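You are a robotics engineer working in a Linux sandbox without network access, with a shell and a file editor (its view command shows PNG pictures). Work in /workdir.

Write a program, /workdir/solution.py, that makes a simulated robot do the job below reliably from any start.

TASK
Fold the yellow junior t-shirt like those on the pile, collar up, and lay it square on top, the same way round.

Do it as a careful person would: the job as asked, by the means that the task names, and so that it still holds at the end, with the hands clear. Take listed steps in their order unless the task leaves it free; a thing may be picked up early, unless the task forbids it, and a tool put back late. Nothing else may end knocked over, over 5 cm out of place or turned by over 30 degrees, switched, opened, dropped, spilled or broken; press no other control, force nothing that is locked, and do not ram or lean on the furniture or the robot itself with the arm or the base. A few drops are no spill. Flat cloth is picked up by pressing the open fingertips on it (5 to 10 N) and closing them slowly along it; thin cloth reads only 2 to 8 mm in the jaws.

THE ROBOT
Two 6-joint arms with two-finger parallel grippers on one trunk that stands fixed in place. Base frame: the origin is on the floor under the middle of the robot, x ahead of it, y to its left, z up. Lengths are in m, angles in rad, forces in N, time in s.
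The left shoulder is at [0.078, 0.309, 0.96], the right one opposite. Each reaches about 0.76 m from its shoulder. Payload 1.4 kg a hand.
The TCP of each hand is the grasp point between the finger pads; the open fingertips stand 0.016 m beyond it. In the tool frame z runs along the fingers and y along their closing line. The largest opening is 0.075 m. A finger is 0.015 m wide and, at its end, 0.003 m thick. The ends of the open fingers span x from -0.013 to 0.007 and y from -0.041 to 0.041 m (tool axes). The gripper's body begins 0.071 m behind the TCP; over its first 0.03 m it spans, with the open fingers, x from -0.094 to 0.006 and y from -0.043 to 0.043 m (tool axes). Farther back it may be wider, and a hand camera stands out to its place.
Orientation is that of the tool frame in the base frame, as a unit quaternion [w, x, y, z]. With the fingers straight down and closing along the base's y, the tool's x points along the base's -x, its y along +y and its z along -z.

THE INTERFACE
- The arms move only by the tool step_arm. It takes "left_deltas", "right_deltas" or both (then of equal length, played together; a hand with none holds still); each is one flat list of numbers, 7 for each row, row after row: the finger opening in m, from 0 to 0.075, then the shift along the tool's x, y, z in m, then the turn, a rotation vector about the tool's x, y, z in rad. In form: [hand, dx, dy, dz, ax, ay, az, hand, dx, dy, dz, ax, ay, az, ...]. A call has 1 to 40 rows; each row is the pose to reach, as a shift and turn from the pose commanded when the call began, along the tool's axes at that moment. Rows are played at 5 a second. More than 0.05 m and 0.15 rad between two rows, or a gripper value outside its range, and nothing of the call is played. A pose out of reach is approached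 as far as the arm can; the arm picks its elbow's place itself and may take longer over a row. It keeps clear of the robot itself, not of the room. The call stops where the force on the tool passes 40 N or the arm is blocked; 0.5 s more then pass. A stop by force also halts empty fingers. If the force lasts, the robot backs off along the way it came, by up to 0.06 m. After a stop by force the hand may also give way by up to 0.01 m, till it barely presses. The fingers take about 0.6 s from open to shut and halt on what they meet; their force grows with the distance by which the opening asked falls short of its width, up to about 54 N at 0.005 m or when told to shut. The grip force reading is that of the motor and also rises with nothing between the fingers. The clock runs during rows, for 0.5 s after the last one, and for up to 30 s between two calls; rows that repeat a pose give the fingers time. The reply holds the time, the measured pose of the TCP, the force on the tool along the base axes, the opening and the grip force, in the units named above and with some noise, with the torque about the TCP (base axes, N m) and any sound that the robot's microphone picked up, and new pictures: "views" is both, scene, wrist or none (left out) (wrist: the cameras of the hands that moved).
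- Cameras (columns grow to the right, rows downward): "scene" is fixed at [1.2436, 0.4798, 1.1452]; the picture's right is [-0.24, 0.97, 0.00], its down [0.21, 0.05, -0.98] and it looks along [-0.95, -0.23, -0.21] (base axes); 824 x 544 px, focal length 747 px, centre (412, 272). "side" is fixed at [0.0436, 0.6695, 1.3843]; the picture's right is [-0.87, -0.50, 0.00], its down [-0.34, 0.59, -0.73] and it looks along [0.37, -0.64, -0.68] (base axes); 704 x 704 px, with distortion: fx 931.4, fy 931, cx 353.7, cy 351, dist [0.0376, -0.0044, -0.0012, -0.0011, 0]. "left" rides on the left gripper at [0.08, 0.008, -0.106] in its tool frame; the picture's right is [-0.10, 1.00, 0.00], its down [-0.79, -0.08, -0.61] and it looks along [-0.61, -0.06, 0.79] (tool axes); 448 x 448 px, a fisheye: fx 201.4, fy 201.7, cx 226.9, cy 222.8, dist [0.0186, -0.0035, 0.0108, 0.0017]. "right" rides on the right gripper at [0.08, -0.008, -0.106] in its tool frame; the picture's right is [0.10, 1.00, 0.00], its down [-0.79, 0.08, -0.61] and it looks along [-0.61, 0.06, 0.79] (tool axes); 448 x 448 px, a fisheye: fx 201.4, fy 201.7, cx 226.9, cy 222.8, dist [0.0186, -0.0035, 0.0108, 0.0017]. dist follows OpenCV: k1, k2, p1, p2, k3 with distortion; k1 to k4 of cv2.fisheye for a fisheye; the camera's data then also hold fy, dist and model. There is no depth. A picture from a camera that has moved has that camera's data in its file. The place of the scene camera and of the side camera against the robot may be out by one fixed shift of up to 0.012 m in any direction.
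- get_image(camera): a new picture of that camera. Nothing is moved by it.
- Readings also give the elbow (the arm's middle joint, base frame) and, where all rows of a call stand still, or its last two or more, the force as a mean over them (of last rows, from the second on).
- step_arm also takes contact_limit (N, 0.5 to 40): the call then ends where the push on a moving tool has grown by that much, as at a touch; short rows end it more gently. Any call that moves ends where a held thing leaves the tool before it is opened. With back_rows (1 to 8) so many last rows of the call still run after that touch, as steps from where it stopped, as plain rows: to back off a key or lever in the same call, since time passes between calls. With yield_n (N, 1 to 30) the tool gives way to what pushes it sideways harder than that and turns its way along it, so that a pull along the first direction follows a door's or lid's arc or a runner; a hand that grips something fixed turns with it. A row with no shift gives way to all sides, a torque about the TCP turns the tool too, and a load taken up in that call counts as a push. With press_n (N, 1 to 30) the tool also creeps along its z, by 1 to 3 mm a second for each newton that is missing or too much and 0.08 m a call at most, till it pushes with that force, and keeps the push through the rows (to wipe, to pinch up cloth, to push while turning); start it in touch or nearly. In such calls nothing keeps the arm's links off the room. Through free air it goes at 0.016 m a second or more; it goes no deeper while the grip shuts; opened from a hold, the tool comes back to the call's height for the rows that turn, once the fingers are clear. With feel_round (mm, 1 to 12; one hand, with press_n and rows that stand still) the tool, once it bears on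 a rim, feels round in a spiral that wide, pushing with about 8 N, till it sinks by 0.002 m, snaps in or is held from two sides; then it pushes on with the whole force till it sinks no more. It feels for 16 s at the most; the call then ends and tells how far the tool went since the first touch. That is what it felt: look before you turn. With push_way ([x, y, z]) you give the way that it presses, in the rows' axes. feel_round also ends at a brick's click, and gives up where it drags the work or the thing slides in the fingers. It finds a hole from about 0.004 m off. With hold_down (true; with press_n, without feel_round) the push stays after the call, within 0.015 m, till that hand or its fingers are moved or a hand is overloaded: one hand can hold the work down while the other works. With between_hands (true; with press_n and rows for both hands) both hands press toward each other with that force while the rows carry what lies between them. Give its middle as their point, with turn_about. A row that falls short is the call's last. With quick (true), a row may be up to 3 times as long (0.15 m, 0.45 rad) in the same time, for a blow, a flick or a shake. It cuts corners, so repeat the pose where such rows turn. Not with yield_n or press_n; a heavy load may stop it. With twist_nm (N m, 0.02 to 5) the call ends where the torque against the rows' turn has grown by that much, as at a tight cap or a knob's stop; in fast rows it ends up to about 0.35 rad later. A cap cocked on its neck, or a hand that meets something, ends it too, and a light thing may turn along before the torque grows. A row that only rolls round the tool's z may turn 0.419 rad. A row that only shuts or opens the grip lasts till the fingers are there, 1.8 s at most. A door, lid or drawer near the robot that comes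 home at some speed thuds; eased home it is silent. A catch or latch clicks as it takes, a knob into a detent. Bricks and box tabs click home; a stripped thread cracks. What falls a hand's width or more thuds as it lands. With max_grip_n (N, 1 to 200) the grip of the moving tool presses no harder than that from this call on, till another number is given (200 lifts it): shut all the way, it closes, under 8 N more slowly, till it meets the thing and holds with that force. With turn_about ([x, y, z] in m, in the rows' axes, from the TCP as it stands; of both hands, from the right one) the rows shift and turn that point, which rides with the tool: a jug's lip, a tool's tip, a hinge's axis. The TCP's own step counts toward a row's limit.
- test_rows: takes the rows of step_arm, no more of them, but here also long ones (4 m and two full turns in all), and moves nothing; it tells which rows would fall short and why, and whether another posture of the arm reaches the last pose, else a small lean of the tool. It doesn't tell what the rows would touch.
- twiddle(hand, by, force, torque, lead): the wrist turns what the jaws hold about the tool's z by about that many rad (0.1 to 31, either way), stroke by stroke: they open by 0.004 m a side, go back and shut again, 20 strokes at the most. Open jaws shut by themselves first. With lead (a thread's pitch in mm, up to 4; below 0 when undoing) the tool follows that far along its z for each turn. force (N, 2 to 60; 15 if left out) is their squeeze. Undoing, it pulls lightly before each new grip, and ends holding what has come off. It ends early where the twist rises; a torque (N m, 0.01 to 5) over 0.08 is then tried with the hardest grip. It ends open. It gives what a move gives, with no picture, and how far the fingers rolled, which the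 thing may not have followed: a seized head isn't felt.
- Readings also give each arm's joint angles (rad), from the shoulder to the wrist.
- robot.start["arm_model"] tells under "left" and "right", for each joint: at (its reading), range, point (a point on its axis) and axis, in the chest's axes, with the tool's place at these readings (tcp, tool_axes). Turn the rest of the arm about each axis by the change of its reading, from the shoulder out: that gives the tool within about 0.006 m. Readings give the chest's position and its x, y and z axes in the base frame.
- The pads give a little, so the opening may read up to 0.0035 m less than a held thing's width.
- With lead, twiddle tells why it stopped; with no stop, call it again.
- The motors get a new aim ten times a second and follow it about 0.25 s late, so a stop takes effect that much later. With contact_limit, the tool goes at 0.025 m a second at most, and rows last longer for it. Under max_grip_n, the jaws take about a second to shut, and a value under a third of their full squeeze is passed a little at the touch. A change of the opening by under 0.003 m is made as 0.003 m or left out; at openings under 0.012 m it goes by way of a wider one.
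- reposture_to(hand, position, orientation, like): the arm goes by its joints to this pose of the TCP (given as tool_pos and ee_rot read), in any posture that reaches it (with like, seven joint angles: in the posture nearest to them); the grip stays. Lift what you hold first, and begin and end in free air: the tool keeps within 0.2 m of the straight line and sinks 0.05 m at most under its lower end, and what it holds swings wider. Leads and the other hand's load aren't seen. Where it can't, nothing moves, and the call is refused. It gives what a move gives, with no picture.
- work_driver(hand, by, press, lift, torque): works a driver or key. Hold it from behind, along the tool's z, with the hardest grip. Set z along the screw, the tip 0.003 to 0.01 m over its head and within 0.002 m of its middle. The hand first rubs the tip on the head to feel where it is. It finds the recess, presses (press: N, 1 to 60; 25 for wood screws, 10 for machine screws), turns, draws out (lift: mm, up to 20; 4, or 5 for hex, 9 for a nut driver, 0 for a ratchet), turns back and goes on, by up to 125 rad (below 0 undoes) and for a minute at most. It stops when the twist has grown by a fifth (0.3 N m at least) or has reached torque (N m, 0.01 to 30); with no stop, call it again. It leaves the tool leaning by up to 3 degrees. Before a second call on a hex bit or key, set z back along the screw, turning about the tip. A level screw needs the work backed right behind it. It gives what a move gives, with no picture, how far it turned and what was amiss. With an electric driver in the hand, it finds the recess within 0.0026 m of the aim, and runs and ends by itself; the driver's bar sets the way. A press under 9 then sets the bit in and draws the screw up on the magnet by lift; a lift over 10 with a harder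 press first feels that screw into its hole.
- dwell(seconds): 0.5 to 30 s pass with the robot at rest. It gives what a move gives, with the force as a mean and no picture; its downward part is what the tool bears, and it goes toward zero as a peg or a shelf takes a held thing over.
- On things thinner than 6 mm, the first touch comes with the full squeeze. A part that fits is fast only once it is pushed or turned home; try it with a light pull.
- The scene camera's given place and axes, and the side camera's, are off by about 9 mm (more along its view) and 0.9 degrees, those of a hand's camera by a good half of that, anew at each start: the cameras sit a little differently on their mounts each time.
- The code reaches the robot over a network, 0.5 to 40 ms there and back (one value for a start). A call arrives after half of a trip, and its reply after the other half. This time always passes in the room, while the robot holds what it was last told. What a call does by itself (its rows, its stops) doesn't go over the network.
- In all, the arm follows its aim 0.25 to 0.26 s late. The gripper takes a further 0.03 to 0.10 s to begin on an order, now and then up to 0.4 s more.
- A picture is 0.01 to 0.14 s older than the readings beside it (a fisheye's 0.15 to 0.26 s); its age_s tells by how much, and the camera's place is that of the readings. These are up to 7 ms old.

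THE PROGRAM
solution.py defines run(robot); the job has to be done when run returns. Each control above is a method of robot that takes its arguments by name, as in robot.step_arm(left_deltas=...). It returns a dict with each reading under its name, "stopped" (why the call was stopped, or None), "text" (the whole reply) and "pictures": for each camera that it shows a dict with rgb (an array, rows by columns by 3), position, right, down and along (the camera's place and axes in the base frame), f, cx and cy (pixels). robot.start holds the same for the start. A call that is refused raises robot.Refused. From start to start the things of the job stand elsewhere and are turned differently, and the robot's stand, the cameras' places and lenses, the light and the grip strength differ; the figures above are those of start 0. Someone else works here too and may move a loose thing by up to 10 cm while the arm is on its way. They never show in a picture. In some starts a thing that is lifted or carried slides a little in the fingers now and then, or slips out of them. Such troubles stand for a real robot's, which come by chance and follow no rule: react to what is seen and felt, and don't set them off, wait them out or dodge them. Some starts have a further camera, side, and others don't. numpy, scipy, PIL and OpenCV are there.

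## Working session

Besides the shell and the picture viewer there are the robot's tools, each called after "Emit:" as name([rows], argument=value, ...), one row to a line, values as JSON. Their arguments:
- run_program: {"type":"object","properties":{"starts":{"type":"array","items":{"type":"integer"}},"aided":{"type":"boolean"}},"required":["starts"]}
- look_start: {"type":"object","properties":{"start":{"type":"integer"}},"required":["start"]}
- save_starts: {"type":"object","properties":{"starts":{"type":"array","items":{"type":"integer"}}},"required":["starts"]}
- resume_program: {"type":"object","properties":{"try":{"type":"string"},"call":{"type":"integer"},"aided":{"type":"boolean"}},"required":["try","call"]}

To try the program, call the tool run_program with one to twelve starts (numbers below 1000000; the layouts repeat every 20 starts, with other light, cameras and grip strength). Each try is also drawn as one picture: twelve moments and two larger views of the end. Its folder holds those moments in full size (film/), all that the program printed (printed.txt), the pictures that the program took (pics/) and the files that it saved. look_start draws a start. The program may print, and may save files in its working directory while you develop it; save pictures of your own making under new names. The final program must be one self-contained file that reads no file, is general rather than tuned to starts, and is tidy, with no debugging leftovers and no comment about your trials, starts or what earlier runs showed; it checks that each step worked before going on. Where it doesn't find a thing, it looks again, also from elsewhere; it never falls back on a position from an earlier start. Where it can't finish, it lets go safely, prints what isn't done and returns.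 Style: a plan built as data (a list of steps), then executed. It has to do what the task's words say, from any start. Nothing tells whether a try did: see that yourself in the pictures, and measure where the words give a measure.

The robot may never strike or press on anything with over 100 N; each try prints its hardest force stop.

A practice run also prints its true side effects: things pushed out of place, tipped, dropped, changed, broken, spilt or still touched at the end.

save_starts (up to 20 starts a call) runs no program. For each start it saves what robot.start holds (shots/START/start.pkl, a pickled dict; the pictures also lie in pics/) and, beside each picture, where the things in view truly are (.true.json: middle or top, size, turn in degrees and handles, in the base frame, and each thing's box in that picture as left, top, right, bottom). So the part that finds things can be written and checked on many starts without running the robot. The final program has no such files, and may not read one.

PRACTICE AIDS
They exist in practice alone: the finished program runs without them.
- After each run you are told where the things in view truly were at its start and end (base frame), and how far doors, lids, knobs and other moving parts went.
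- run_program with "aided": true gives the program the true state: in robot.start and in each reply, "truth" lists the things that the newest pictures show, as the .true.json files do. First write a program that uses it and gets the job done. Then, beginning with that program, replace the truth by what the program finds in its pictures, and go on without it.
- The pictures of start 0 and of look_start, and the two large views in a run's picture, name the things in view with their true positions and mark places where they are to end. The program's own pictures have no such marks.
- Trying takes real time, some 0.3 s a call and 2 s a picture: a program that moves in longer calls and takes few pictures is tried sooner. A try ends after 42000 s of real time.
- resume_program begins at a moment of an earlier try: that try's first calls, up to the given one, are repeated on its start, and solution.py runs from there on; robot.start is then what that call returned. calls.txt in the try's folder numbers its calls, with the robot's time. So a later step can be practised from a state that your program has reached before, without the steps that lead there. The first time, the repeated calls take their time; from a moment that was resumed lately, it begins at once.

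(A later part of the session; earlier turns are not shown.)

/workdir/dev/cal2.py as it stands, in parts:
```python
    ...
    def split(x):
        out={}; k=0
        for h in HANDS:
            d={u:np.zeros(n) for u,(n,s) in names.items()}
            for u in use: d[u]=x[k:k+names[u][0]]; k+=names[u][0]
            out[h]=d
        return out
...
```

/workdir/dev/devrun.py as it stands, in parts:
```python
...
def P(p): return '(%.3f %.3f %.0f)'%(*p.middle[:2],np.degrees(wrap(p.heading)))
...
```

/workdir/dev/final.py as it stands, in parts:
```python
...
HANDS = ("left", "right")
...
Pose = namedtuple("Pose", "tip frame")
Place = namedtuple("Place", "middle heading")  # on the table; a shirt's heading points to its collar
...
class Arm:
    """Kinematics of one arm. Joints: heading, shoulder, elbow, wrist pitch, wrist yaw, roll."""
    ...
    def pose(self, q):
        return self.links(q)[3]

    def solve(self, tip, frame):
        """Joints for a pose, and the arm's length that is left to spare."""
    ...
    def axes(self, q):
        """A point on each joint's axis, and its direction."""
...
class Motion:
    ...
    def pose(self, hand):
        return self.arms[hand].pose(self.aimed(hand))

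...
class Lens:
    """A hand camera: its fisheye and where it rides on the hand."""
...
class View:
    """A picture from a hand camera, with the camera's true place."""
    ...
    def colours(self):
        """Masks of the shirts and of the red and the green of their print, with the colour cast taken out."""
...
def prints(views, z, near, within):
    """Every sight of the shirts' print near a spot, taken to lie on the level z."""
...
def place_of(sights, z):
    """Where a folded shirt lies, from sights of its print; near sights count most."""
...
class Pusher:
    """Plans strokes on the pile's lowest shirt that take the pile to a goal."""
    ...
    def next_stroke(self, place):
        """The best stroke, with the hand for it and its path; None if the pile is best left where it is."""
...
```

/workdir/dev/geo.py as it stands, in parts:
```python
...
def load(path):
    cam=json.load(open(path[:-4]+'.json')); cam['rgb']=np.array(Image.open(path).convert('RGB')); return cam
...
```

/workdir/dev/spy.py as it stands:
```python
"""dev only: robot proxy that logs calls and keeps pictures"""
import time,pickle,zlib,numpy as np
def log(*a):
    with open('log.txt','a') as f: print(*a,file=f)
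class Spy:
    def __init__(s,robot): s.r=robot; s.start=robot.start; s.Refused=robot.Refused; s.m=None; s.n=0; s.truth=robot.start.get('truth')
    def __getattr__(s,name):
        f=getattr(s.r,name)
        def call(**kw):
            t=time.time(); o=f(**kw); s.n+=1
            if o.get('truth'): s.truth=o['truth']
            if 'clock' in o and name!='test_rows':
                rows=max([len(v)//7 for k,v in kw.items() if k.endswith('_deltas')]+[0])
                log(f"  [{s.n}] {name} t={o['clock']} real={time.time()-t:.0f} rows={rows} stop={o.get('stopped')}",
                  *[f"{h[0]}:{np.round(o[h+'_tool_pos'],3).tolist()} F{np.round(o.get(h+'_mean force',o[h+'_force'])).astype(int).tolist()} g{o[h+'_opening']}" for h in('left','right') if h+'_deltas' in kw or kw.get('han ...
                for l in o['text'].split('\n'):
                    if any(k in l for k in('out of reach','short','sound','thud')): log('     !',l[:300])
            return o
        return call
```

View /workdir/v/s.png

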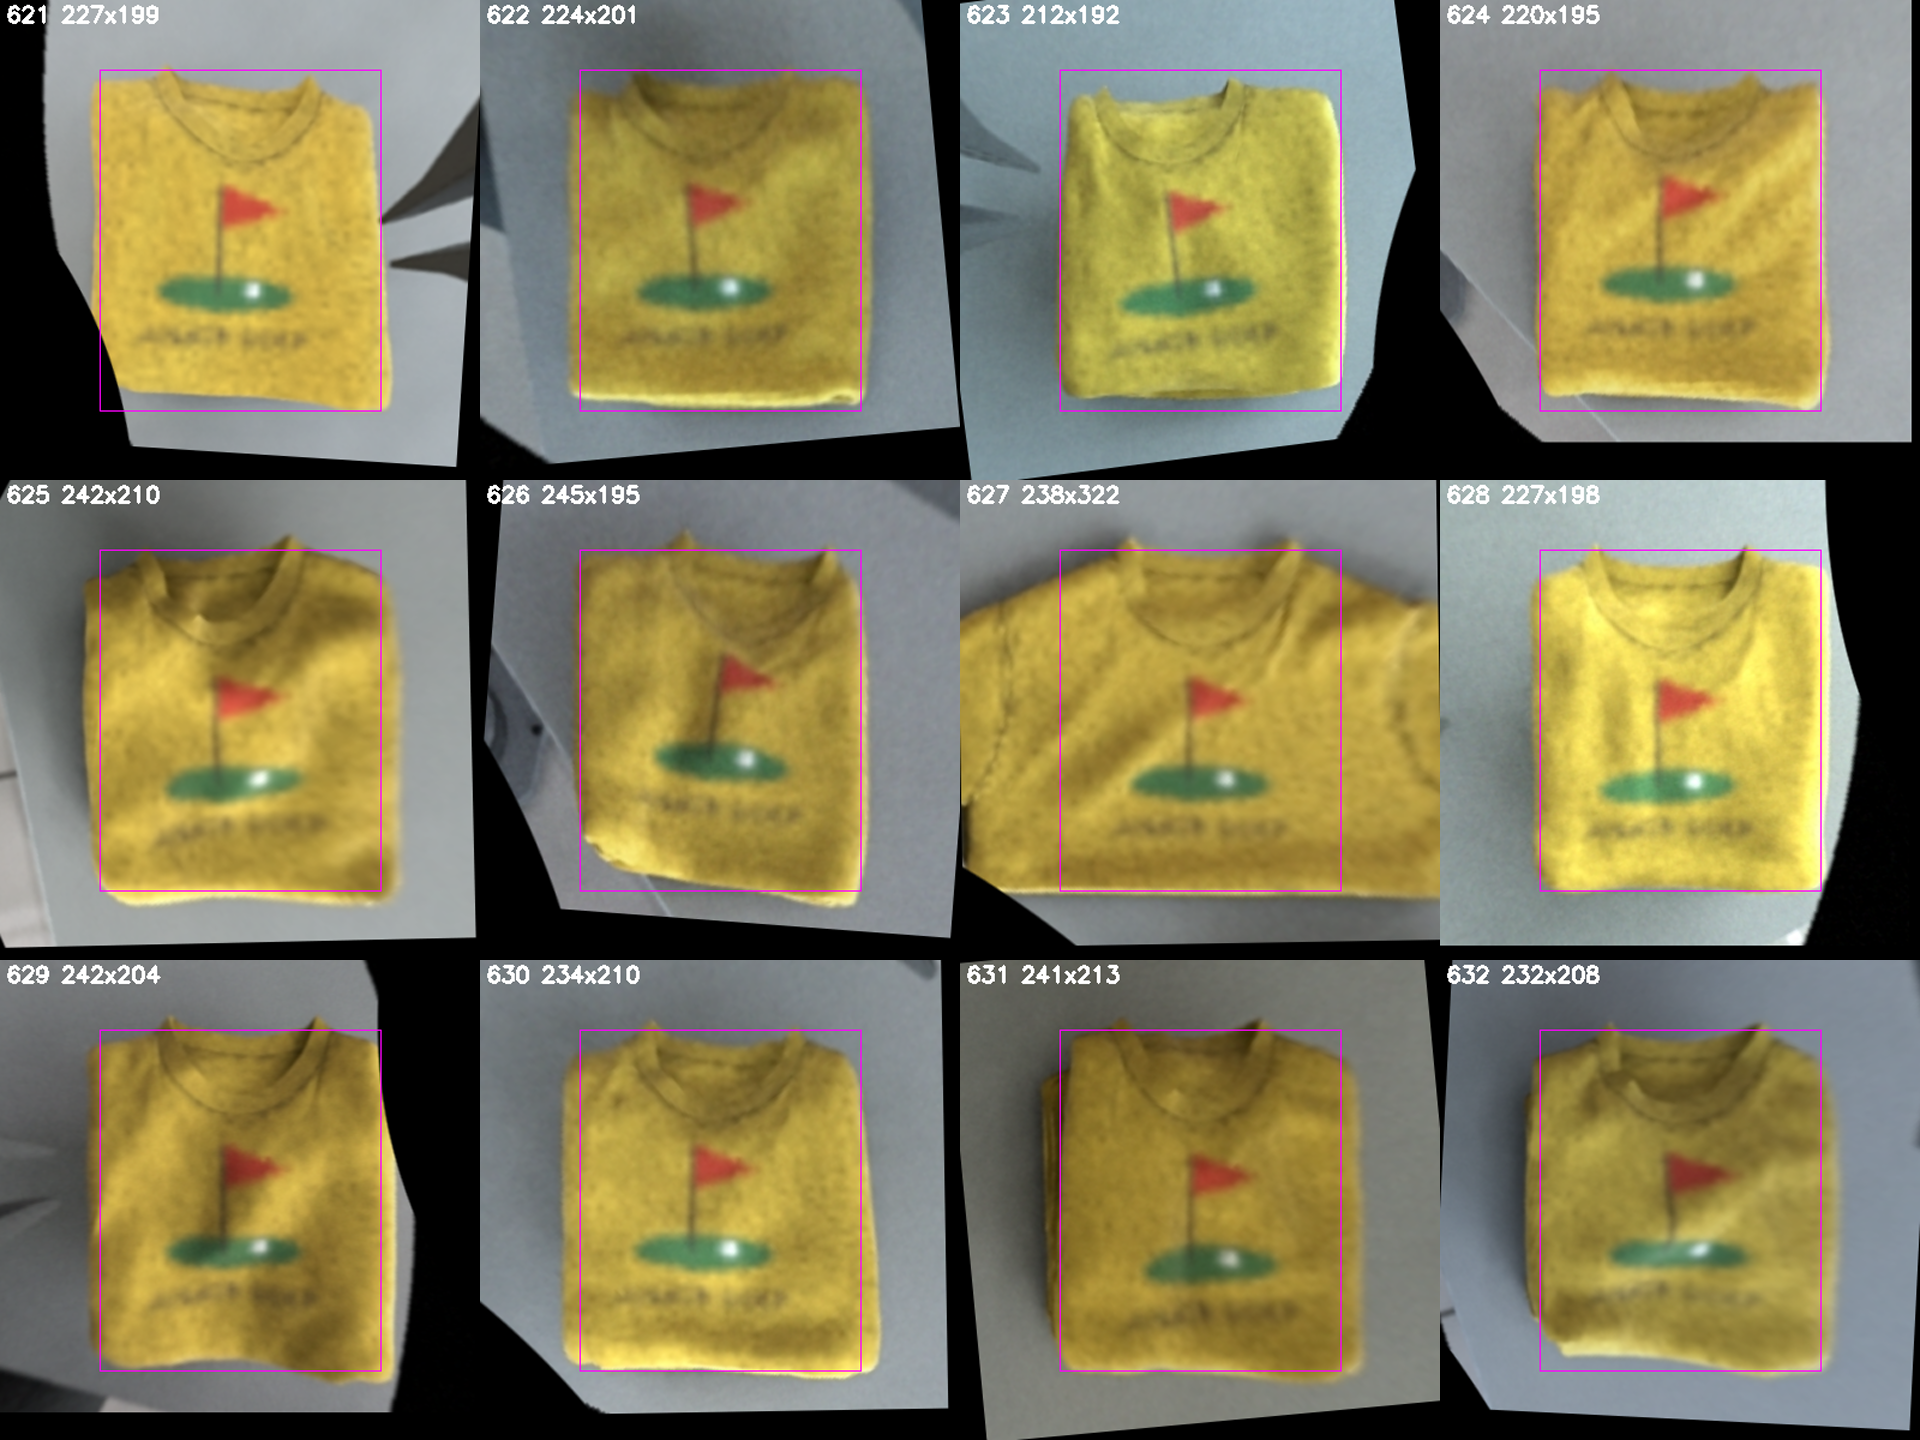

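```bash
cd /workdir; for s in 627 626 623; do ls runs/132_start$s/pics | grep "right.png" | tail -6 | tr '\n' ' '; echo; done; rm -f v/s.png; cd dev; A=""; for s in 627 626 623; do A="$A 132_start$s/$(ls ../runs/132_start$s/pics | grep right.png | tail -4 | cut -c1-5 | paste -sd,)"; done; python3 raw.py 480 4 $A; cat > /tmp/f.py <<'E'
import re,glob,numpy as np
R=[]
for f in glob.glob('/workdir/runs/1[012]*/log.txt'):
    step=''; L=open(f).read().splitlines()
    for i,l in enumerate(L):
        if l.startswith('>>'): step=l[3:20]
        for h,p,F in re.findall(r'([lr]):\[([^\]]*)\] F\[([^\]]*)\]',l):
            F=np.array(eval(F),float); R.append((np.linalg.norm(F),f.split('/')[3],step,l.split()[0],h,p,F,L[i+1][:20] if i+1<len(L) else ''))
R.sort(key=lambda r:-r[0]); print(len(R),[(t,sum(r[0]>t for r in R)) for t in (20,25,30,35)])
for r in R[:25]: print('%.0f'%r[0],*r[1:])
E
python3 /tmp/f.py; cat ../src/e_push.py
```

```text
152_right.png 164_right.png 165_right.png 166_right.png 183_right.png 198_right.png 
227_right.png 228_right.png 229_right.png 245_right.png 261_right.png 277_right.png 
178_right.png 179_right.png 194_right.png 209_right.png 224_right.png 239_right.png 
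25824 [(20, np.int64(11)), (25, np.int64(3)), (30, np.int64(1)), (35, np.int64(0))]
30 107_start280 spread [179] l 0.274, 0.337, 0.756 [-8. -1. 29.]   [180] step_arm t=3
29 124_start400 return_pile [880] l 0.409, 0.232, 0.759 [-18.   9.  21.]   [881] step_arm t=1
25 124_start400 room_to_spread [413] l 0.383, 0.403, 0.758 [-12.  -4.  22.]     sink 0.0006
23 111_start420 open_out [165] l 0.271, 0.373, 0.757 [-6.  3. 22.]   [166] step_arm t=3
23 107_start280 open_out [149] l 0.277, 0.37, 0.757 [-6.  2. 22.]   [150] step_arm t=2
23 109_start268 return_pile [198] r 0.389, -0.382, 0.761 [-10.   4.  20.]     sink 0.0007
21 108_start260 open_out [192] l 0.274, 0.373, 0.757 [-5.  5. 20.]   [193] step_arm t=3
21 129_start520 open_out [163] l 0.287, 0.39, 0.758 [-6. -1. 20.]   [164] step_arm t=3
20 109_start264 fold_onto_pile [155] l 0.309, 0.244, 0.76 [ 2.  4. 20.]   [156] step_arm t=3
20 109_start266 open_out [286] l 0.236, 0.367, 0.761 [-3.  0. 20.]   [287] step_arm t=5
20 109_start268 return_pile [156] r 0.329, -0.132, 0.765 [-9.  1. 18.]     sink 0.0005
18 109_start266 open_out [198] l 0.262, 0.365, 0.76 [-4.  1. 18.]   [199] step_arm t=4
18 109_start260 return_pile [369] l 0.399, 0.26, 0.758 [-9.  2. 16.]     sink 0.0011
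18 129_start500 return_pile [647] l 0.387, 0.318, 0.757 [-7.  3. 16.]     sink 0.0006
18 129_start500 open_out [146] l 0.274, 0.369, 0.757 [-4.  2. 17.]   [147] step_arm t=2
17 111_start460 open_out [148] l 0.276, 0.37, 0.757 [-4.  1. 17.]   [149] step_arm t=2
17 107_start280 return_pile [386] l 0.393, 0.266, 0.758 [-8.  3. 15.]     sink 0.0009
17 109_start264 fold_onto_pile [156] l 0.302, 0.244, 0.759 [-1.  2. 17.]    took [0.006, 0.00
17 109_start300 return_pile [907] l 0.411, 0.263, 0.757 [-7.  3. 15.]     sink 0.0008
17 107_start254 return_pile [262] r 0.309, -0.244, 0.754 [-5.  1. 16.]     sink 0.0002
16 108_start260 room_to_spread [171] l 0.463, 0.603, 0.813 [ 8.  3. 14.]   [172] step_arm t=3
16 124_start400 open_out [103] l 0.276, 0.372, 0.757 [-3.  1. 16.]   [104] step_arm t=2
16 107_start244 fold_onto_pile [145] l 0.355, 0.272, 0.76 [-2.  2. 16.]   [146] step_arm t=3
16 108_start264 room_to_fold [89] r 0.599, -0.074, 0.812 [ 8.  2. 14.]   [90] step_arm t=19
16 108_start248 return_pile [175] r 0.36, -0.165, 0.766 [-8. -1. 14.]     sink 0.0009
# ---------------------------------------------------------------- sliding the pile

# A fingertip pushes on a face (0: toward the collar, then on round to the left), so far to the left
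# of the pile's point of balance, over that distance.
Stroke = namedtuple("Stroke", "face side distance")
Obstacle = namedtuple("Obstacle", "outline margin cost")  # the cost is for each metre by which the pile comes too near
BALANCE = -0.008  # that point, from the pile's middle toward the collar
DEPTHS, SIDES_OF_FACE = HALF[[0, 1, 0, 1]] + [BALANCE, 0, -BALANCE, 0], np.array([0.054, 0.064, 0.054, 0.064])
GYRATION = 0.0061  # square of the radius at which the table's friction acts on the pile


def pushed(place, stroke, share=1.0):
    """Where a stroke, or a share of it, leaves the pile."""
    distance = share * stroke.distance
    swing = -distance * stroke.side / GYRATION
    way, heading = place.heading + stroke.face * np.pi / 2 + swing / 2, place.heading + swing
    chord = (distance * np.sinc(swing / 2 / np.pi))[..., None] * unit(way)
    return Place(place.middle + chord + BALANCE * (unit(place.heading) - unit(heading)), heading)


def contact(place, stroke):
    """Where the fingertip is when it touches the pile, and which way it pushes."""
    way = place.heading + stroke.face * np.pi / 2
    offset = stroke.side[..., None] * unit(way + np.pi / 2) - DEPTHS[stroke.face][..., None] * unit(way)
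    return place.middle + BALANCE * unit(place.heading) + offset, way


def misplacement(place, goal):
    return length(place.middle - goal.middle), abs(wrap(place.heading - goal.heading))


class Pusher:
    """Plans strokes on the pile's lowest shirt that take the pile to a goal."""

    # Without and with the folded shirt riding on it: the pile's top, the force that slides it, how near its goal it
    # should end, and how near to the arm's base and how far from it it can be pushed, by the angle between push and arm.
    ANGLES = rad([0, 30, 60, 90, 120, 150, 180])
    BARE = PILE_TOP + 0.003, 1.5, 0.03, [0.33, 0.25, 0.21, 0, 0, 0, 0], [0.715, 0.72, 0.685, 0.645, 0.56, 0.48, 0.41]
    LADEN = PILE_TOP + 0.04, 1.9, 0.022, [0.38, 0.3, 0.24, 0, 0, 0, 0], [0.715, 0.715, 0.67, 0.6, 0.5, 0.43, 0.38]
    ACROSS = unit(rad([[24], [-24]]))  # an arm that reaches across the robot stays ahead of a line with this normal
    CELL, CELLS = np.array([0.02, 0.02, rad(10)]), np.array([27, 75, 29])  # the grid of places: x, y, turn from the goal
    CORNER = np.array([0.24, -0.74, rad(-140)])
    HOPELESS, DRAGGING = 8.0, 2.0  # costs: of a pile that no strokes take to the goal, and of dragging it there instead
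    # The corners of the closed fingertips, and the rest of the hand: fingers, body, rail, camera and wrist.
    FINGERTIPS = np.column_stack(combinations([-0.005, 0.01], [-0.004, 0.004], [0.0]))
    HAND = np.array([(x, side * y, -z) for side in (-1, 1) for x, y, z in [
        *((x, y, z) for y, z in ((0.01, 0.02), (0.019, 0.04), (0.031, 0.055), (0.032, 0.08)) for x in (0.01, -0.005 - z)),
        (0.01, 0.043, 0.087), (-0.091, 0.043, 0.087), (-0.037, 0.068, 0.116), (-0.105, 0, 0.116),
        (0.075, 0.02, 0.1), (0.105, 0.02, 0.125), (-0.041, 0.04, 0.18)]])

    def __init__(self, arms, table, goal, load, obstacle=None, outward=False):
        """Work out, for a grid of places, the cost of getting to the goal from each, or outward from it to each."""
        self.arms, self.table, self.goal, self.obstacle = arms, table, goal, obstacle
        self.top, self.force, self.tolerance, *self.reach = load
        self.failed = []  # where strokes began that came to grief
        self.visited = []  # where the pile has been
        self.corner = goal.middle - self.CELL * np.round((goal.middle - self.CORNER) / self.CELL)  # one cell is the goal
        grid = self.corner + self.CELL * np.column_stack(combinations(*map(range, self.CELLS)))
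        places = Place(grid * [1, 1, 0], goal.heading + grid[:, 2])
        usable = np.nonzero(table.depth(places.middle) > 0.08)[0]
        moves = []
        for stroke in map(Stroke._make, zip(*self.strokes(7, [0.02, 0.04, 0.065, 0.095]))):
            costs = self.cost(pushed(select(places, usable), stroke, -1.0 * outward), stroke).min(0)
            starts = usable[np.isfinite(costs)]
            moves.append((starts.astype(np.int32), costs[np.isfinite(costs)].astype(np.float32),
                          self.cells(pushed(select(places, starts), stroke, -1.0 if outward else 1.0))))
        values = self.untidiness(places)
        for _ in range(14):
            self.values = ndimage.gaussian_filter(values.reshape(self.CELLS), 0.4)
            for starts, costs, ends in moves:
                values[starts] = np.minimum(values[starts], costs + self.lookup(ends))

    def strokes(self, sides, distances):
        """Strokes that keep well away from the pile's corners."""
        face, side, distance = combinations(np.arange(4), np.linspace(-1, 1, sides), distances)
        strokes = Stroke(face, side * SIDES_OF_FACE[face], distance)
        return select(strokes, abs(pushed(Place(0, 0), strokes).heading) < 0.85)

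    def cells(self, places):
        grid = np.column_stack([places.middle[:, :2], wrap(places.heading - self.goal.heading)])
        return ((grid - self.corner) / self.CELL).T.astype(np.float32)

    def lookup(self, cells):
        return ndimage.map_coordinates(self.values, cells, order=1, cval=self.HOPELESS)

    def untidiness(self, place):
        """The cost of leaving the pile at a place."""
        away, askew = misplacement(place, self.goal)
        error = (away ** 2 + (0.12 * askew) ** 2) / self.tolerance ** 2
        return np.minimum(0.2 * error + 0.1 * error ** 2, self.HOPELESS)

    def remaining(self, places):
        """The cost of getting to the goal from each place."""
        return np.minimum(self.untidiness(places), self.lookup(self.cells(places)))

    def or_dragged(self, places):
        """The same, or that of dragging the pile where that is less."""
        return np.minimum(self.remaining(places), self.DRAGGING + 3 * misplacement(places, self.goal)[0])

    def cost(self, place, stroke):
        """The cost of strokes for each hand."""
        margins, trespass = 1.0, 0.0
        for share in (0, 1):
            now = pushed(place, stroke, share)
            tip, way = contact(now, stroke)
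            offsets = tip - [[at(self.arms[hand].base, 0)] for hand in HANDS]
            angles = abs(wrap(way - bearing(offsets)))
            near, far = (np.interp(angles, self.ANGLES, limits) for limits in self.reach)
            for margin in (self.table.depth(now.middle) - 0.08, self.table.depth(tip - 0.03 * unit(way)),
                           tip[:, 0] - 0.245 - 0.11 * np.maximum(0, np.cos(way)), length(offsets) - near,
                           far - length(offsets), (offsets * self.ACROSS).sum(-1)):
                margins = np.minimum(margins, margin)
            if self.obstacle:
                points = np.concatenate([pile_points(now), (tip - 0.03 * unit(way))[:, None]], 1)
                trespass += self.obstacle.cost * np.maximum(0, self.obstacle.outline.depth(points).max(1) + self.obstacle.margin)
        return np.where(margins < 0, np.inf,
                        0.13 + 10 * stroke.distance ** 2 + 6 * np.maximum(0, 0.02 - margins) + trespass)

    def drag_goal(self, place, reluctance):
        """Where the pile is best drawn in to before it is pushed; that is where it is if strokes alone do better."""
        shifts = 0.02 * np.column_stack(combinations(np.arange(-9, 10), np.arange(-6, 7), [0]))
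        shifts = shifts[shifts @ unit(bearing(-place.middle)) >= 0.7 * length(shifts)]
        places = Place(place.middle + shifts, np.full(len(shifts), place.heading))
        return places.middle[np.argmin(self.remaining(places) + reluctance * shifts.any(1) + 3 * length(shifts))]

    def next_stroke(self, place):
        """The best stroke, with the hand for it and its path; None if the pile is best left where it is."""
        strokes = self.strokes(19, np.arange(0.018, 0.1, 0.011))
        ends = pushed(place, strokes)
        totals = self.cost(place, strokes) + self.remaining(ends)
        for away, askew in (misplacement(ends, earlier) for earlier in self.visited):
            totals += 0.25 * np.exp(-(away / 0.035) ** 2 - (askew / 0.3) ** 2)
        self.visited.append(place)
        for tip in self.failed:
            totals += length(contact(place, strokes)[0] - tip) < 0.04
        for side, index in zip(*np.unravel_index(np.argsort(totals, axis=None)[:150], totals.shape)):
            if totals[side, index] < self.untidiness(place):
                hand, stroke = HANDS[side], select(strokes, index)
                path = self.path(hand, place, stroke)
                if path:
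                    return stroke, hand, path
        return None

    def postures(self, hand, tip, way, stroke):
        """Postures, with their costs, in which the closed fingers meet the pile steeply, and at its lowest shirt first."""
        arm = self.arms[hand]
        yaw, tilt, lean = combinations(rad(np.arange(-110, 111, 10)), rad([8, 14, 21, 28, 35, 43]), rad(np.arange(-50, 51, 10)))
        frames = spin(-tilt[:, None] * unit(way + np.pi / 2)) @ downward(bearing(tip - arm.base) + yaw, lean, way + np.pi / 2)
        ends, body = (points @ frames.transpose(0, 2, 1) for points in (self.FINGERTIPS, self.HAND))
        leading = ends[np.arange(len(ends)), (ends @ unit(way)).argmax(1)]
        lowest = ends[..., 2].min(1)
        q, _ = solved = arm.solve(tip - np.column_stack([leading[:, :2], lowest]), frames)
        freedom = np.minimum(arm.freedom(*solved, arm.pose(q).tip, frames), 2.8 - q[:, 2])
        heights = body[..., 2] - lowest[:, None]
        behind = np.minimum(*((leading[:, None] - body) @ unit(way + error) for error in (-0.1, 0.1)))
        beside = abs(stroke.side + (body - leading[:, None]) @ unit(way + np.pi / 2)) - HALF[1 - stroke.face % 2] - 0.02
        clearance = np.minimum(np.max([TABLE + heights - self.top - 0.01, behind - 0.05 * heights, beside], 0),
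                               heights - 0.006 + 0.1 * self.HAND[:, 2]).min(1)
        wedge = (behind / heights)[:, self.HAND[:, 2] == -0.02].min(1)
        fault = 40 * np.maximum(0, 0.08 - freedom) + 300 * np.maximum(0, -clearance)
        return q, fault + 0.2 * (1 + frames[:, 2, 2]) + 0.6 * np.maximum(0, wedge - 0.15) + 40 * (leading[:, 2] - lowest)

    def path(self, hand, place, stroke):
        """The hand's poses from before a stroke till after it, and the forces it exerts; None if it has none."""
        tips, ways = contact(pushed(place, stroke, np.array([0, 0, 0.25, 0.5, 0.75, 1, 1])), stroke)
        ahead, loaded = np.array([[-0.025, 0, 0.003, 0.003, 0.003, 0.003, -0.02], [0, 0.3, 1, 1, 1, 1, 0]])
        layers = []
        for tip, way in zip(tips + ahead[:, None] * unit(ways) + TABLE * UP, ways):
            q, cost = self.postures(hand, tip, way, stroke)
            q, cost = q[cost < 1], cost[cost < 1]
            if not len(q):
                return None
            totals = cost[None] + (layers[-1][2][:, None] + ((q - layers[-1][0][:, None]) ** 2).sum(-1) if layers else 0)
            layers.append((q, totals.argmin(0), totals.min(0)))
        choice, path = layers[-1][2].argmin(), []
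        for q, came_from, _ in layers[::-1]:
            path.insert(0, q[choice])
            choice = came_from[choice]
        if abs(np.diff(path, axis=0)).max() < 0.9:
            return self.arms[hand].pose(np.array(path)), self.force * loaded[:, None] * unit(ways)
        return None
```

View /workdir/v/s.png

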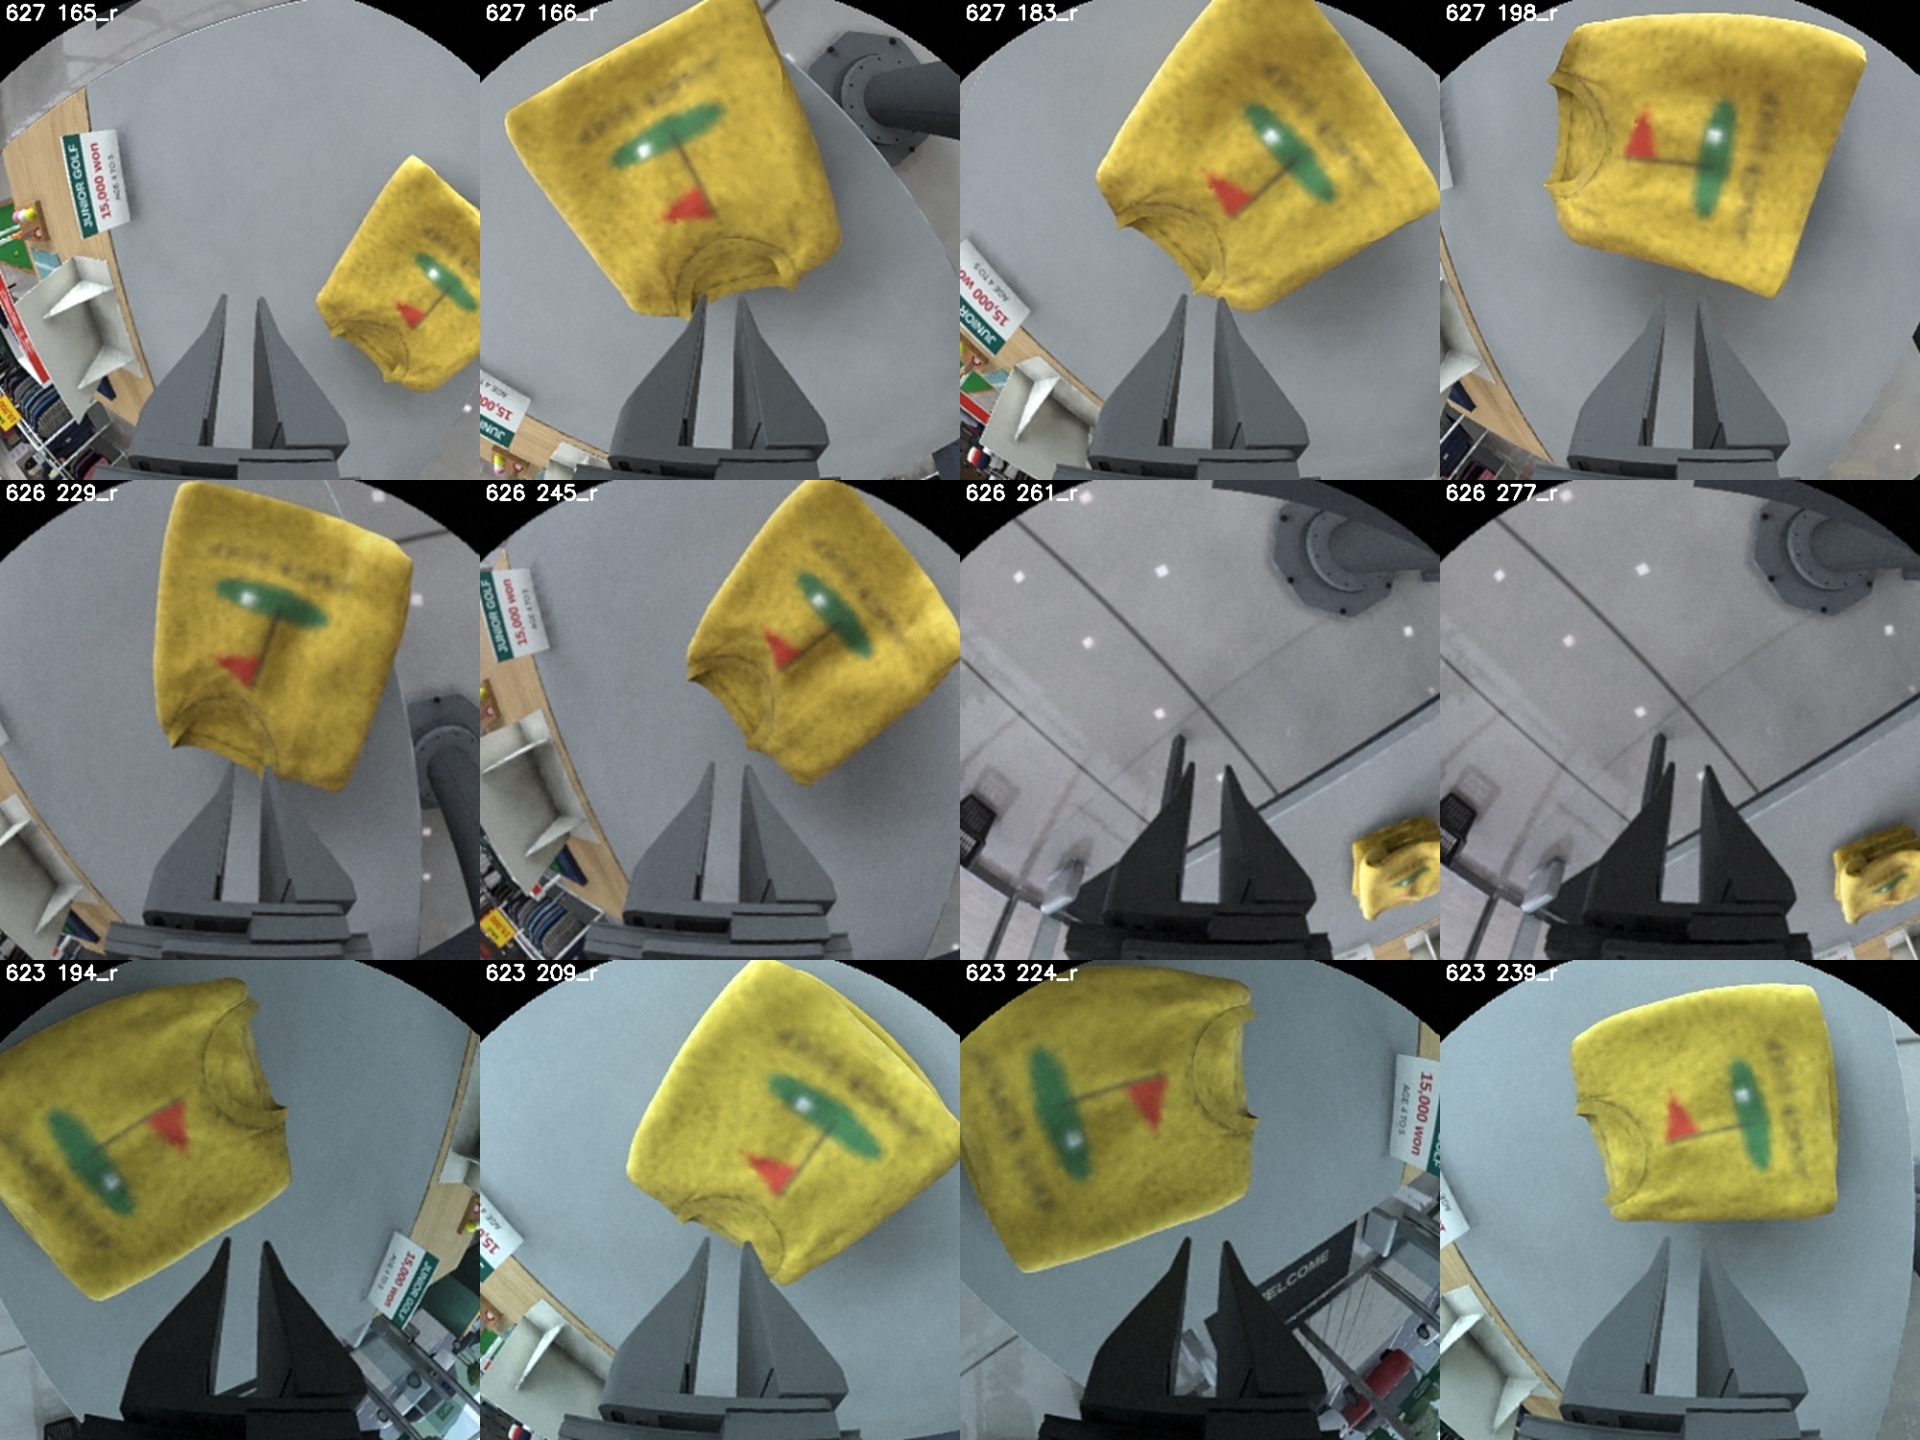

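```bash
cd /workdir; grep -A14 -B7 '^  \[413\]' runs/124_start400/log.txt | cut -c1-170; echo; grep -A8 -B12 '^  \[880\]' runs/124_start400/log.txt | cut -c1-170; echo; grep -A14 -B7 '^  \[198\]' runs/109_start268/log.txt | cut -c1-170; cd dev; cat > t_fs.py <<'E'
import sys,glob,pickle,json
from devrun import *
import geo
def view(f):
    c=geo.load(f); v=View.__new__(View); v.rgb=c['rgb']; v.position=np.array(c['position'])
    v.lens=Lens(c,Pose(np.zeros(3),np.eye(3))); v.axes=v.lens.mount.frame; v.clear=v.lens.clear>0; v.yellow,v.red,v.green=v.colours(); return v
for k in (198,213,228,240,247,262,277):
    v=view(f'/workdir/runs/132_start628/pics/{k}_right.png'); print(k,P(place_of(prints([v],.822,(.5,-.3),.4),.822)))
job,_=load('109_start268','laid'); arms={h:Arm(h) for h in HANDS}
pu=Pusher(arms,job.table,Place(np.array([.553,-.465,0]),rad(-25)),Pusher.LADEN)
def info(arm,q):
    tip=arm.pose(q).tip; pts,d=arm.axes(q); J=np.concatenate([np.cross(d,tip-pts),d],1)  # 6 joints x 6
    C=J[:,:3].T@np.diag(1/Arm.STIFFNESS)@J[:,:3]; G=np.linalg.inv(J)[:3]
    return 'q %s kz %.2f kmax %.2f N/mm  gain %s'%(q.round(2),1e-3/C[2,2],1e-3/np.linalg.eigvalsh(C)[0],np.linalg.norm(G,axis=0).round())
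for k in (213,228,240):
    v=view(f'/workdir/runs/132_start628/pics/{k}_right.png'); p=place_of(prints([v],.822,(.5,-.3),.4),.822)
    s,h,(poses,f)=pu.next_stroke(p); print(k,s)
    for tip,fr in zip(*poses): print('  ',tip,info(arms[h],arms[h].solve(tip,fr)[0]))
E
python3 t_fs.py
```

```text
  [408] step_arm t=747.1 real=1 rows=4 stop=None l:[0.376, 0.399, 0.898] F[3, 1, -1] g0.0019 r:[0.366, -0.421, 0.973] F[1, 0, 1] g0.016
  [409] step_arm t=749.0 real=1 rows=7 stop=None l:[0.38, 0.402, 0.805] F[1, -1, 3] g0.0019
  [410] step_arm t=750.1 real=1 rows=3 stop=None l:[0.382, 0.402, 0.768] F[-2, -1, 2] g0.0019
  [411] step_arm t=750.9 real=1 rows=1 stop=None l:[0.384, 0.402, 0.762] F[-1, 0, 3] g0.0019
    sink 0.0058
  [412] step_arm t=751.6 real=1 rows=1 stop=None l:[0.384, 0.402, 0.759] F[-5, -1, 11] g0.0019
    sink 0.0037
  [413] step_arm t=752.4 real=1 rows=1 stop=None l:[0.383, 0.403, 0.758] F[-12, -4, 22] g0.0019
    sink 0.0006
    level 0.0044
  [414] step_arm t=753.4 real=1 rows=2 stop=None l:[0.384, 0.402, 0.762] F[0, -1, -3] g0.0019
  [415] step_arm t=754.5 real=2 rows=3 stop=None l:[0.405, 0.409, 0.761] F[-3, -2, 1] g0.0019
  [416] step_arm t=755.7 real=3 rows=3 stop=None l:[0.435, 0.41, 0.768] F[-4, -1, 0] g0.0019
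  [417] step_arm t=756.8 real=3 rows=3 stop=None l:[0.459, 0.408, 0.765] F[-4, 0, 2] g0.0019
  [418] step_arm t=757.7 real=2 rows=2 stop=None l:[0.476, 0.406, 0.762] F[-4, -1, 2] g0.0019
  [419] step_arm t=758.7 real=3 rows=2 stop=None l:[0.501, 0.407, 0.762] F[-4, 0, 1] g0.0019
  [420] step_arm t=760.0 real=2 rows=4 stop=None l:[0.482, 0.393, 0.76] F[4, 1, -2] g0.0019
    how {'z': [1, 0, 6, 3, 0, -1], 'al': [0, -2, 5, 5, -2, 0], 'lead': 4, 'tilt': 35, 'lean': -24, 'cam': 89, 'end': [507, 405]}
  [421] step_arm t=762.0 real=1 rows=7 stop=None l:[0.472, 0.389, 0.9] F[1, 0, -3] g0.0019
   stroke left Stroke(face=np.int64(0), side=np.float64(-0.030000000000000002), distance=np.float64(0.073)) Place(middle=array([0.58 , 0.502, 0.   ]), heading=np.float64(
  [422] step_arm t=763.7 real=2 rows=6 stop=None l:[0.601, 0.443, 0.946] F[-6, 0, -1] g0.0148 r:[0.366, -0.421, 0.973] F[2, 0, 0] g0.016
  pile (0.581 0.513 36) true (0.578 0.510 37) (0.585 0.506 38) (0.583 0.510 41)

   stroke left Stroke(face=np.int64(3), side=np.float64(-0.04977777777777778), distance=np.float64(0.095)) Place(middle=array([0.514, 0.155, 0.   ]), heading=np.float64(0
  [873] step_arm t=1578.8 real=5 rows=28 stop=None l:[0.462, 0.07, 0.934] F[-4, 4, -1] g0.0155 r:[0.366, -0.421, 0.977] F[1, 0, 0] g0.0151
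  pile (0.516 0.168 55) true (0.513 0.162 55) (0.517 0.173 55) (0.514 0.172 60)
  [874] step_arm t=1584.0 real=4 rows=22 stop=None l:[0.406, 0.236, 0.896] F[2, -1, 0] g0.0019 r:[0.366, -0.421, 0.977] F[1, 0, 0] g0.0151
  [875] step_arm t=1585.9 real=2 rows=7 stop=None l:[0.405, 0.236, 0.803] F[1, 0, 3] g0.0019
  [876] step_arm t=1587.1 real=1 rows=3 stop=None l:[0.409, 0.235, 0.766] F[1, 0, 4] g0.0019
  [877] step_arm t=1587.8 real=1 rows=1 stop=None l:[0.409, 0.236, 0.76] F[1, 0, 1] g0.0019
    sink 0.0061
  [878] step_arm t=1588.5 real=1 rows=1 stop=None l:[0.409, 0.236, 0.759] F[-5, 2, 10] g0.0019
    sink 0.0014
    level 0.0054
  [879] step_arm t=1589.3 real=1 rows=1 stop=None l:[0.407, 0.236, 0.76] F[2, 0, -4] g0.0019
  [880] step_arm t=1590.4 real=1 rows=3 stop=None l:[0.409, 0.232, 0.759] F[-18, 9, 21] g0.0022
  [881] step_arm t=1591.5 real=9 rows=3 stop=None l:[0.45, 0.207, 0.771] F[-2, 0, 3] g0.0019
  [882] step_arm t=1592.5 real=10 rows=2 stop=None l:[0.449, 0.208, 0.769] F[1, 0, 2] g0.0019
  [883] step_arm t=1593.2 real=7 rows=1 stop=None l:[0.444, 0.211, 0.763] F[0, -1, 2] g0.0019
  [884] step_arm t=1594.0 real=1 rows=1 stop=None l:[0.445, 0.209, 0.761] F[-3, 2, 0] g0.0019
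  [885] step_arm t=1595.3 real=1 rows=4 stop=None l:[0.422, 0.226, 0.759] F[2, -2, -2] g0.0019
    how {'z': [-2, -3, 9, 7, 1, -1], 'al': [-1, -23, 19, 13, 3, 0], 'lead': 4, 'tilt': 35, 'lean': 24, 'cam': -86, 'end': [454, 213]}
  [886] step_arm t=1597.2 real=1 rows=7 stop=None l:[0.417, 0.228, 0.901] F[0, 0, -3] g0.0019
   stroke left Stroke(face=np.int64(3), side=np.float64(0.0), distance=np.float64(0.018)) Place(middle=array([0.531, 0.157, 0.   ]), heading=np.float64(0.9562750421853643

  [193] step_arm t=424.7 real=2 rows=6 stop=None l:[0.349, 0.418, 0.983] F[2, 0, 0] g0.0154 r:[0.495, -0.389, 0.929] F[6, -1, 1] g0.0146
  pile (0.515 -0.454 -28) true (0.517 -0.455 -28) (0.514 -0.450 -27) (0.517 -0.455 -28)
  [194] step_arm t=430.8 real=4 rows=27 stop=None l:[0.349, 0.418, 0.984] F[2, 0, 0] g0.0154 r:[0.383, -0.38, 0.899] F[2, 0, 1] g0.002
  [195] step_arm t=432.7 real=1 rows=7 stop=None r:[0.388, -0.382, 0.804] F[1, 1, 2] g0.002
  [196] step_arm t=434.0 real=1 rows=3 stop=None r:[0.39, -0.382, 0.765] F[-2, 2, 2] g0.002
  [197] step_arm t=434.7 real=1 rows=1 stop=None r:[0.39, -0.382, 0.762] F[-5, 1, 9] g0.002
    sink 0.0030
  [198] step_arm t=435.5 real=1 rows=1 stop=None r:[0.389, -0.382, 0.761] F[-10, 4, 20] g0.0019
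    sink 0.0007
    level 0.0107
  [199] step_arm t=436.5 real=1 rows=2 stop=None r:[0.39, -0.382, 0.764] F[2, 0, -5] g0.002
  [200] step_arm t=437.6 real=10 rows=3 stop=None r:[0.409, -0.394, 0.766] F[-3, 0, 0] g0.0019
  [201] step_arm t=438.8 real=18 rows=3 stop=None r:[0.43, -0.403, 0.772] F[-5, 2, 2] g0.0019
  [202] step_arm t=439.7 real=20 rows=1 stop=None r:[0.436, -0.41, 0.77] F[0, 2, 2] g0.0019
  [203] step_arm t=440.4 real=13 rows=1 stop=None r:[0.438, -0.41, 0.766] F[-3, 2, 3] g0.0019
  [204] step_arm t=441.2 real=6 rows=1 stop=None r:[0.451, -0.418, 0.769] F[-3, 2, 2] g0.0019
  [205] step_arm t=442.5 real=2 rows=4 stop=None r:[0.429, -0.406, 0.764] F[4, -2, -3] g0.0019
    how {'z': [0, 0, 5, 3, -2, 1], 'al': [0, -2, 7, 5, -3, 2], 'lead': 4, 'tilt': 35, 'lean': -24, 'cam': 88, 'end': [445, -428]}
  [206] step_arm t=444.2 real=1 rows=6 stop=None r:[0.415, -0.402, 0.902] F[1, -1, -2] g0.002
   stroke right Stroke(face=np.int64(0), side=np.float64(0.0), distance=np.float64(0.039999999999999994)) Place(middle=array([ 0.55 , -0.472,  0.   ]), heading=np.float64
  [207] step_arm t=450.2 real=5 rows=27 stop=None l:[0.349, 0.418, 0.984] F[1, 0, 0] g0.0154 r:[0.571, -0.415, 1.008] F[-3, 0, -1] g0.015
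  pile (0.565 -0.479 -27) true (0.566 -0.482 -28) (0.563 -0.478 -28) (0.565 -0.482 -28)
198 (0.500 -0.288 28)
213 (0.546 -0.374 23)
228 (0.546 -0.461 -24)
240 (0.548 -0.462 -24)
247 (0.548 -0.463 -24)
262 (0.532 -0.469 2)
277 (0.591 -0.496 -16)
213 Stroke(face=np.int64(3), side=np.float64(0.049777777777777775), distance=np.float64(0.084))
   [ 0.53  -0.239  0.74 ] q [ 0.31  1.2   0.92  1.17 -0.26 -1.5 ] kz 0.23 kmax 0.41 N/mm  gain [ 2.  6. 12.  6.  0.  2.]
   [ 0.54  -0.262  0.74 ] q [ 0.26  1.23  0.87  1.19 -0.26 -1.51] kz 0.23 kmax 0.41 N/mm  gain [ 2.  6. 13.  7.  0.  2.]
   [ 0.566 -0.287  0.739] q [ 0.19  1.15  1.02  0.96 -0.24 -1.56] kz 0.21 kmax 0.47 N/mm  gain [ 2.  5. 10.  6.  0.  2.]
   [ 0.594 -0.313  0.74 ] q [ 0.17  1.14  1.09  0.77 -0.38 -1.59] kz 0.17 kmax 0.55 N/mm  gain [2. 5. 9. 5. 0. 2.]
   [ 0.61  -0.343  0.74 ] q [ 0.08  1.24  0.85  0.92 -0.27 -1.61] kz 0.17 kmax 0.52 N/mm  gain [ 2.  7. 13.  7.  0.  2.]
   [ 0.622 -0.376  0.741] q [ 0.07  1.26  0.9   0.76 -0.45 -1.47] kz 0.15 kmax 0.58 N/mm  gain [ 2.  6. 12.  7.  0.  2.]
   [ 0.628 -0.353  0.741] q [ 0.11  1.31  0.8   0.83 -0.46 -1.46] kz 0.15 kmax 0.56 N/mm  gain [ 2.  7. 14.  8.  0.  2.]Traceback (most recent call last):
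  File "/workdir/dev/t_fs.py", line 17, in <module>
    s,h,(poses,f)=pu.next_stroke(p); print(k,s)
    ^^^^^^^^^^^^^
TypeError: cannot unpack non-iterable NoneType object
```

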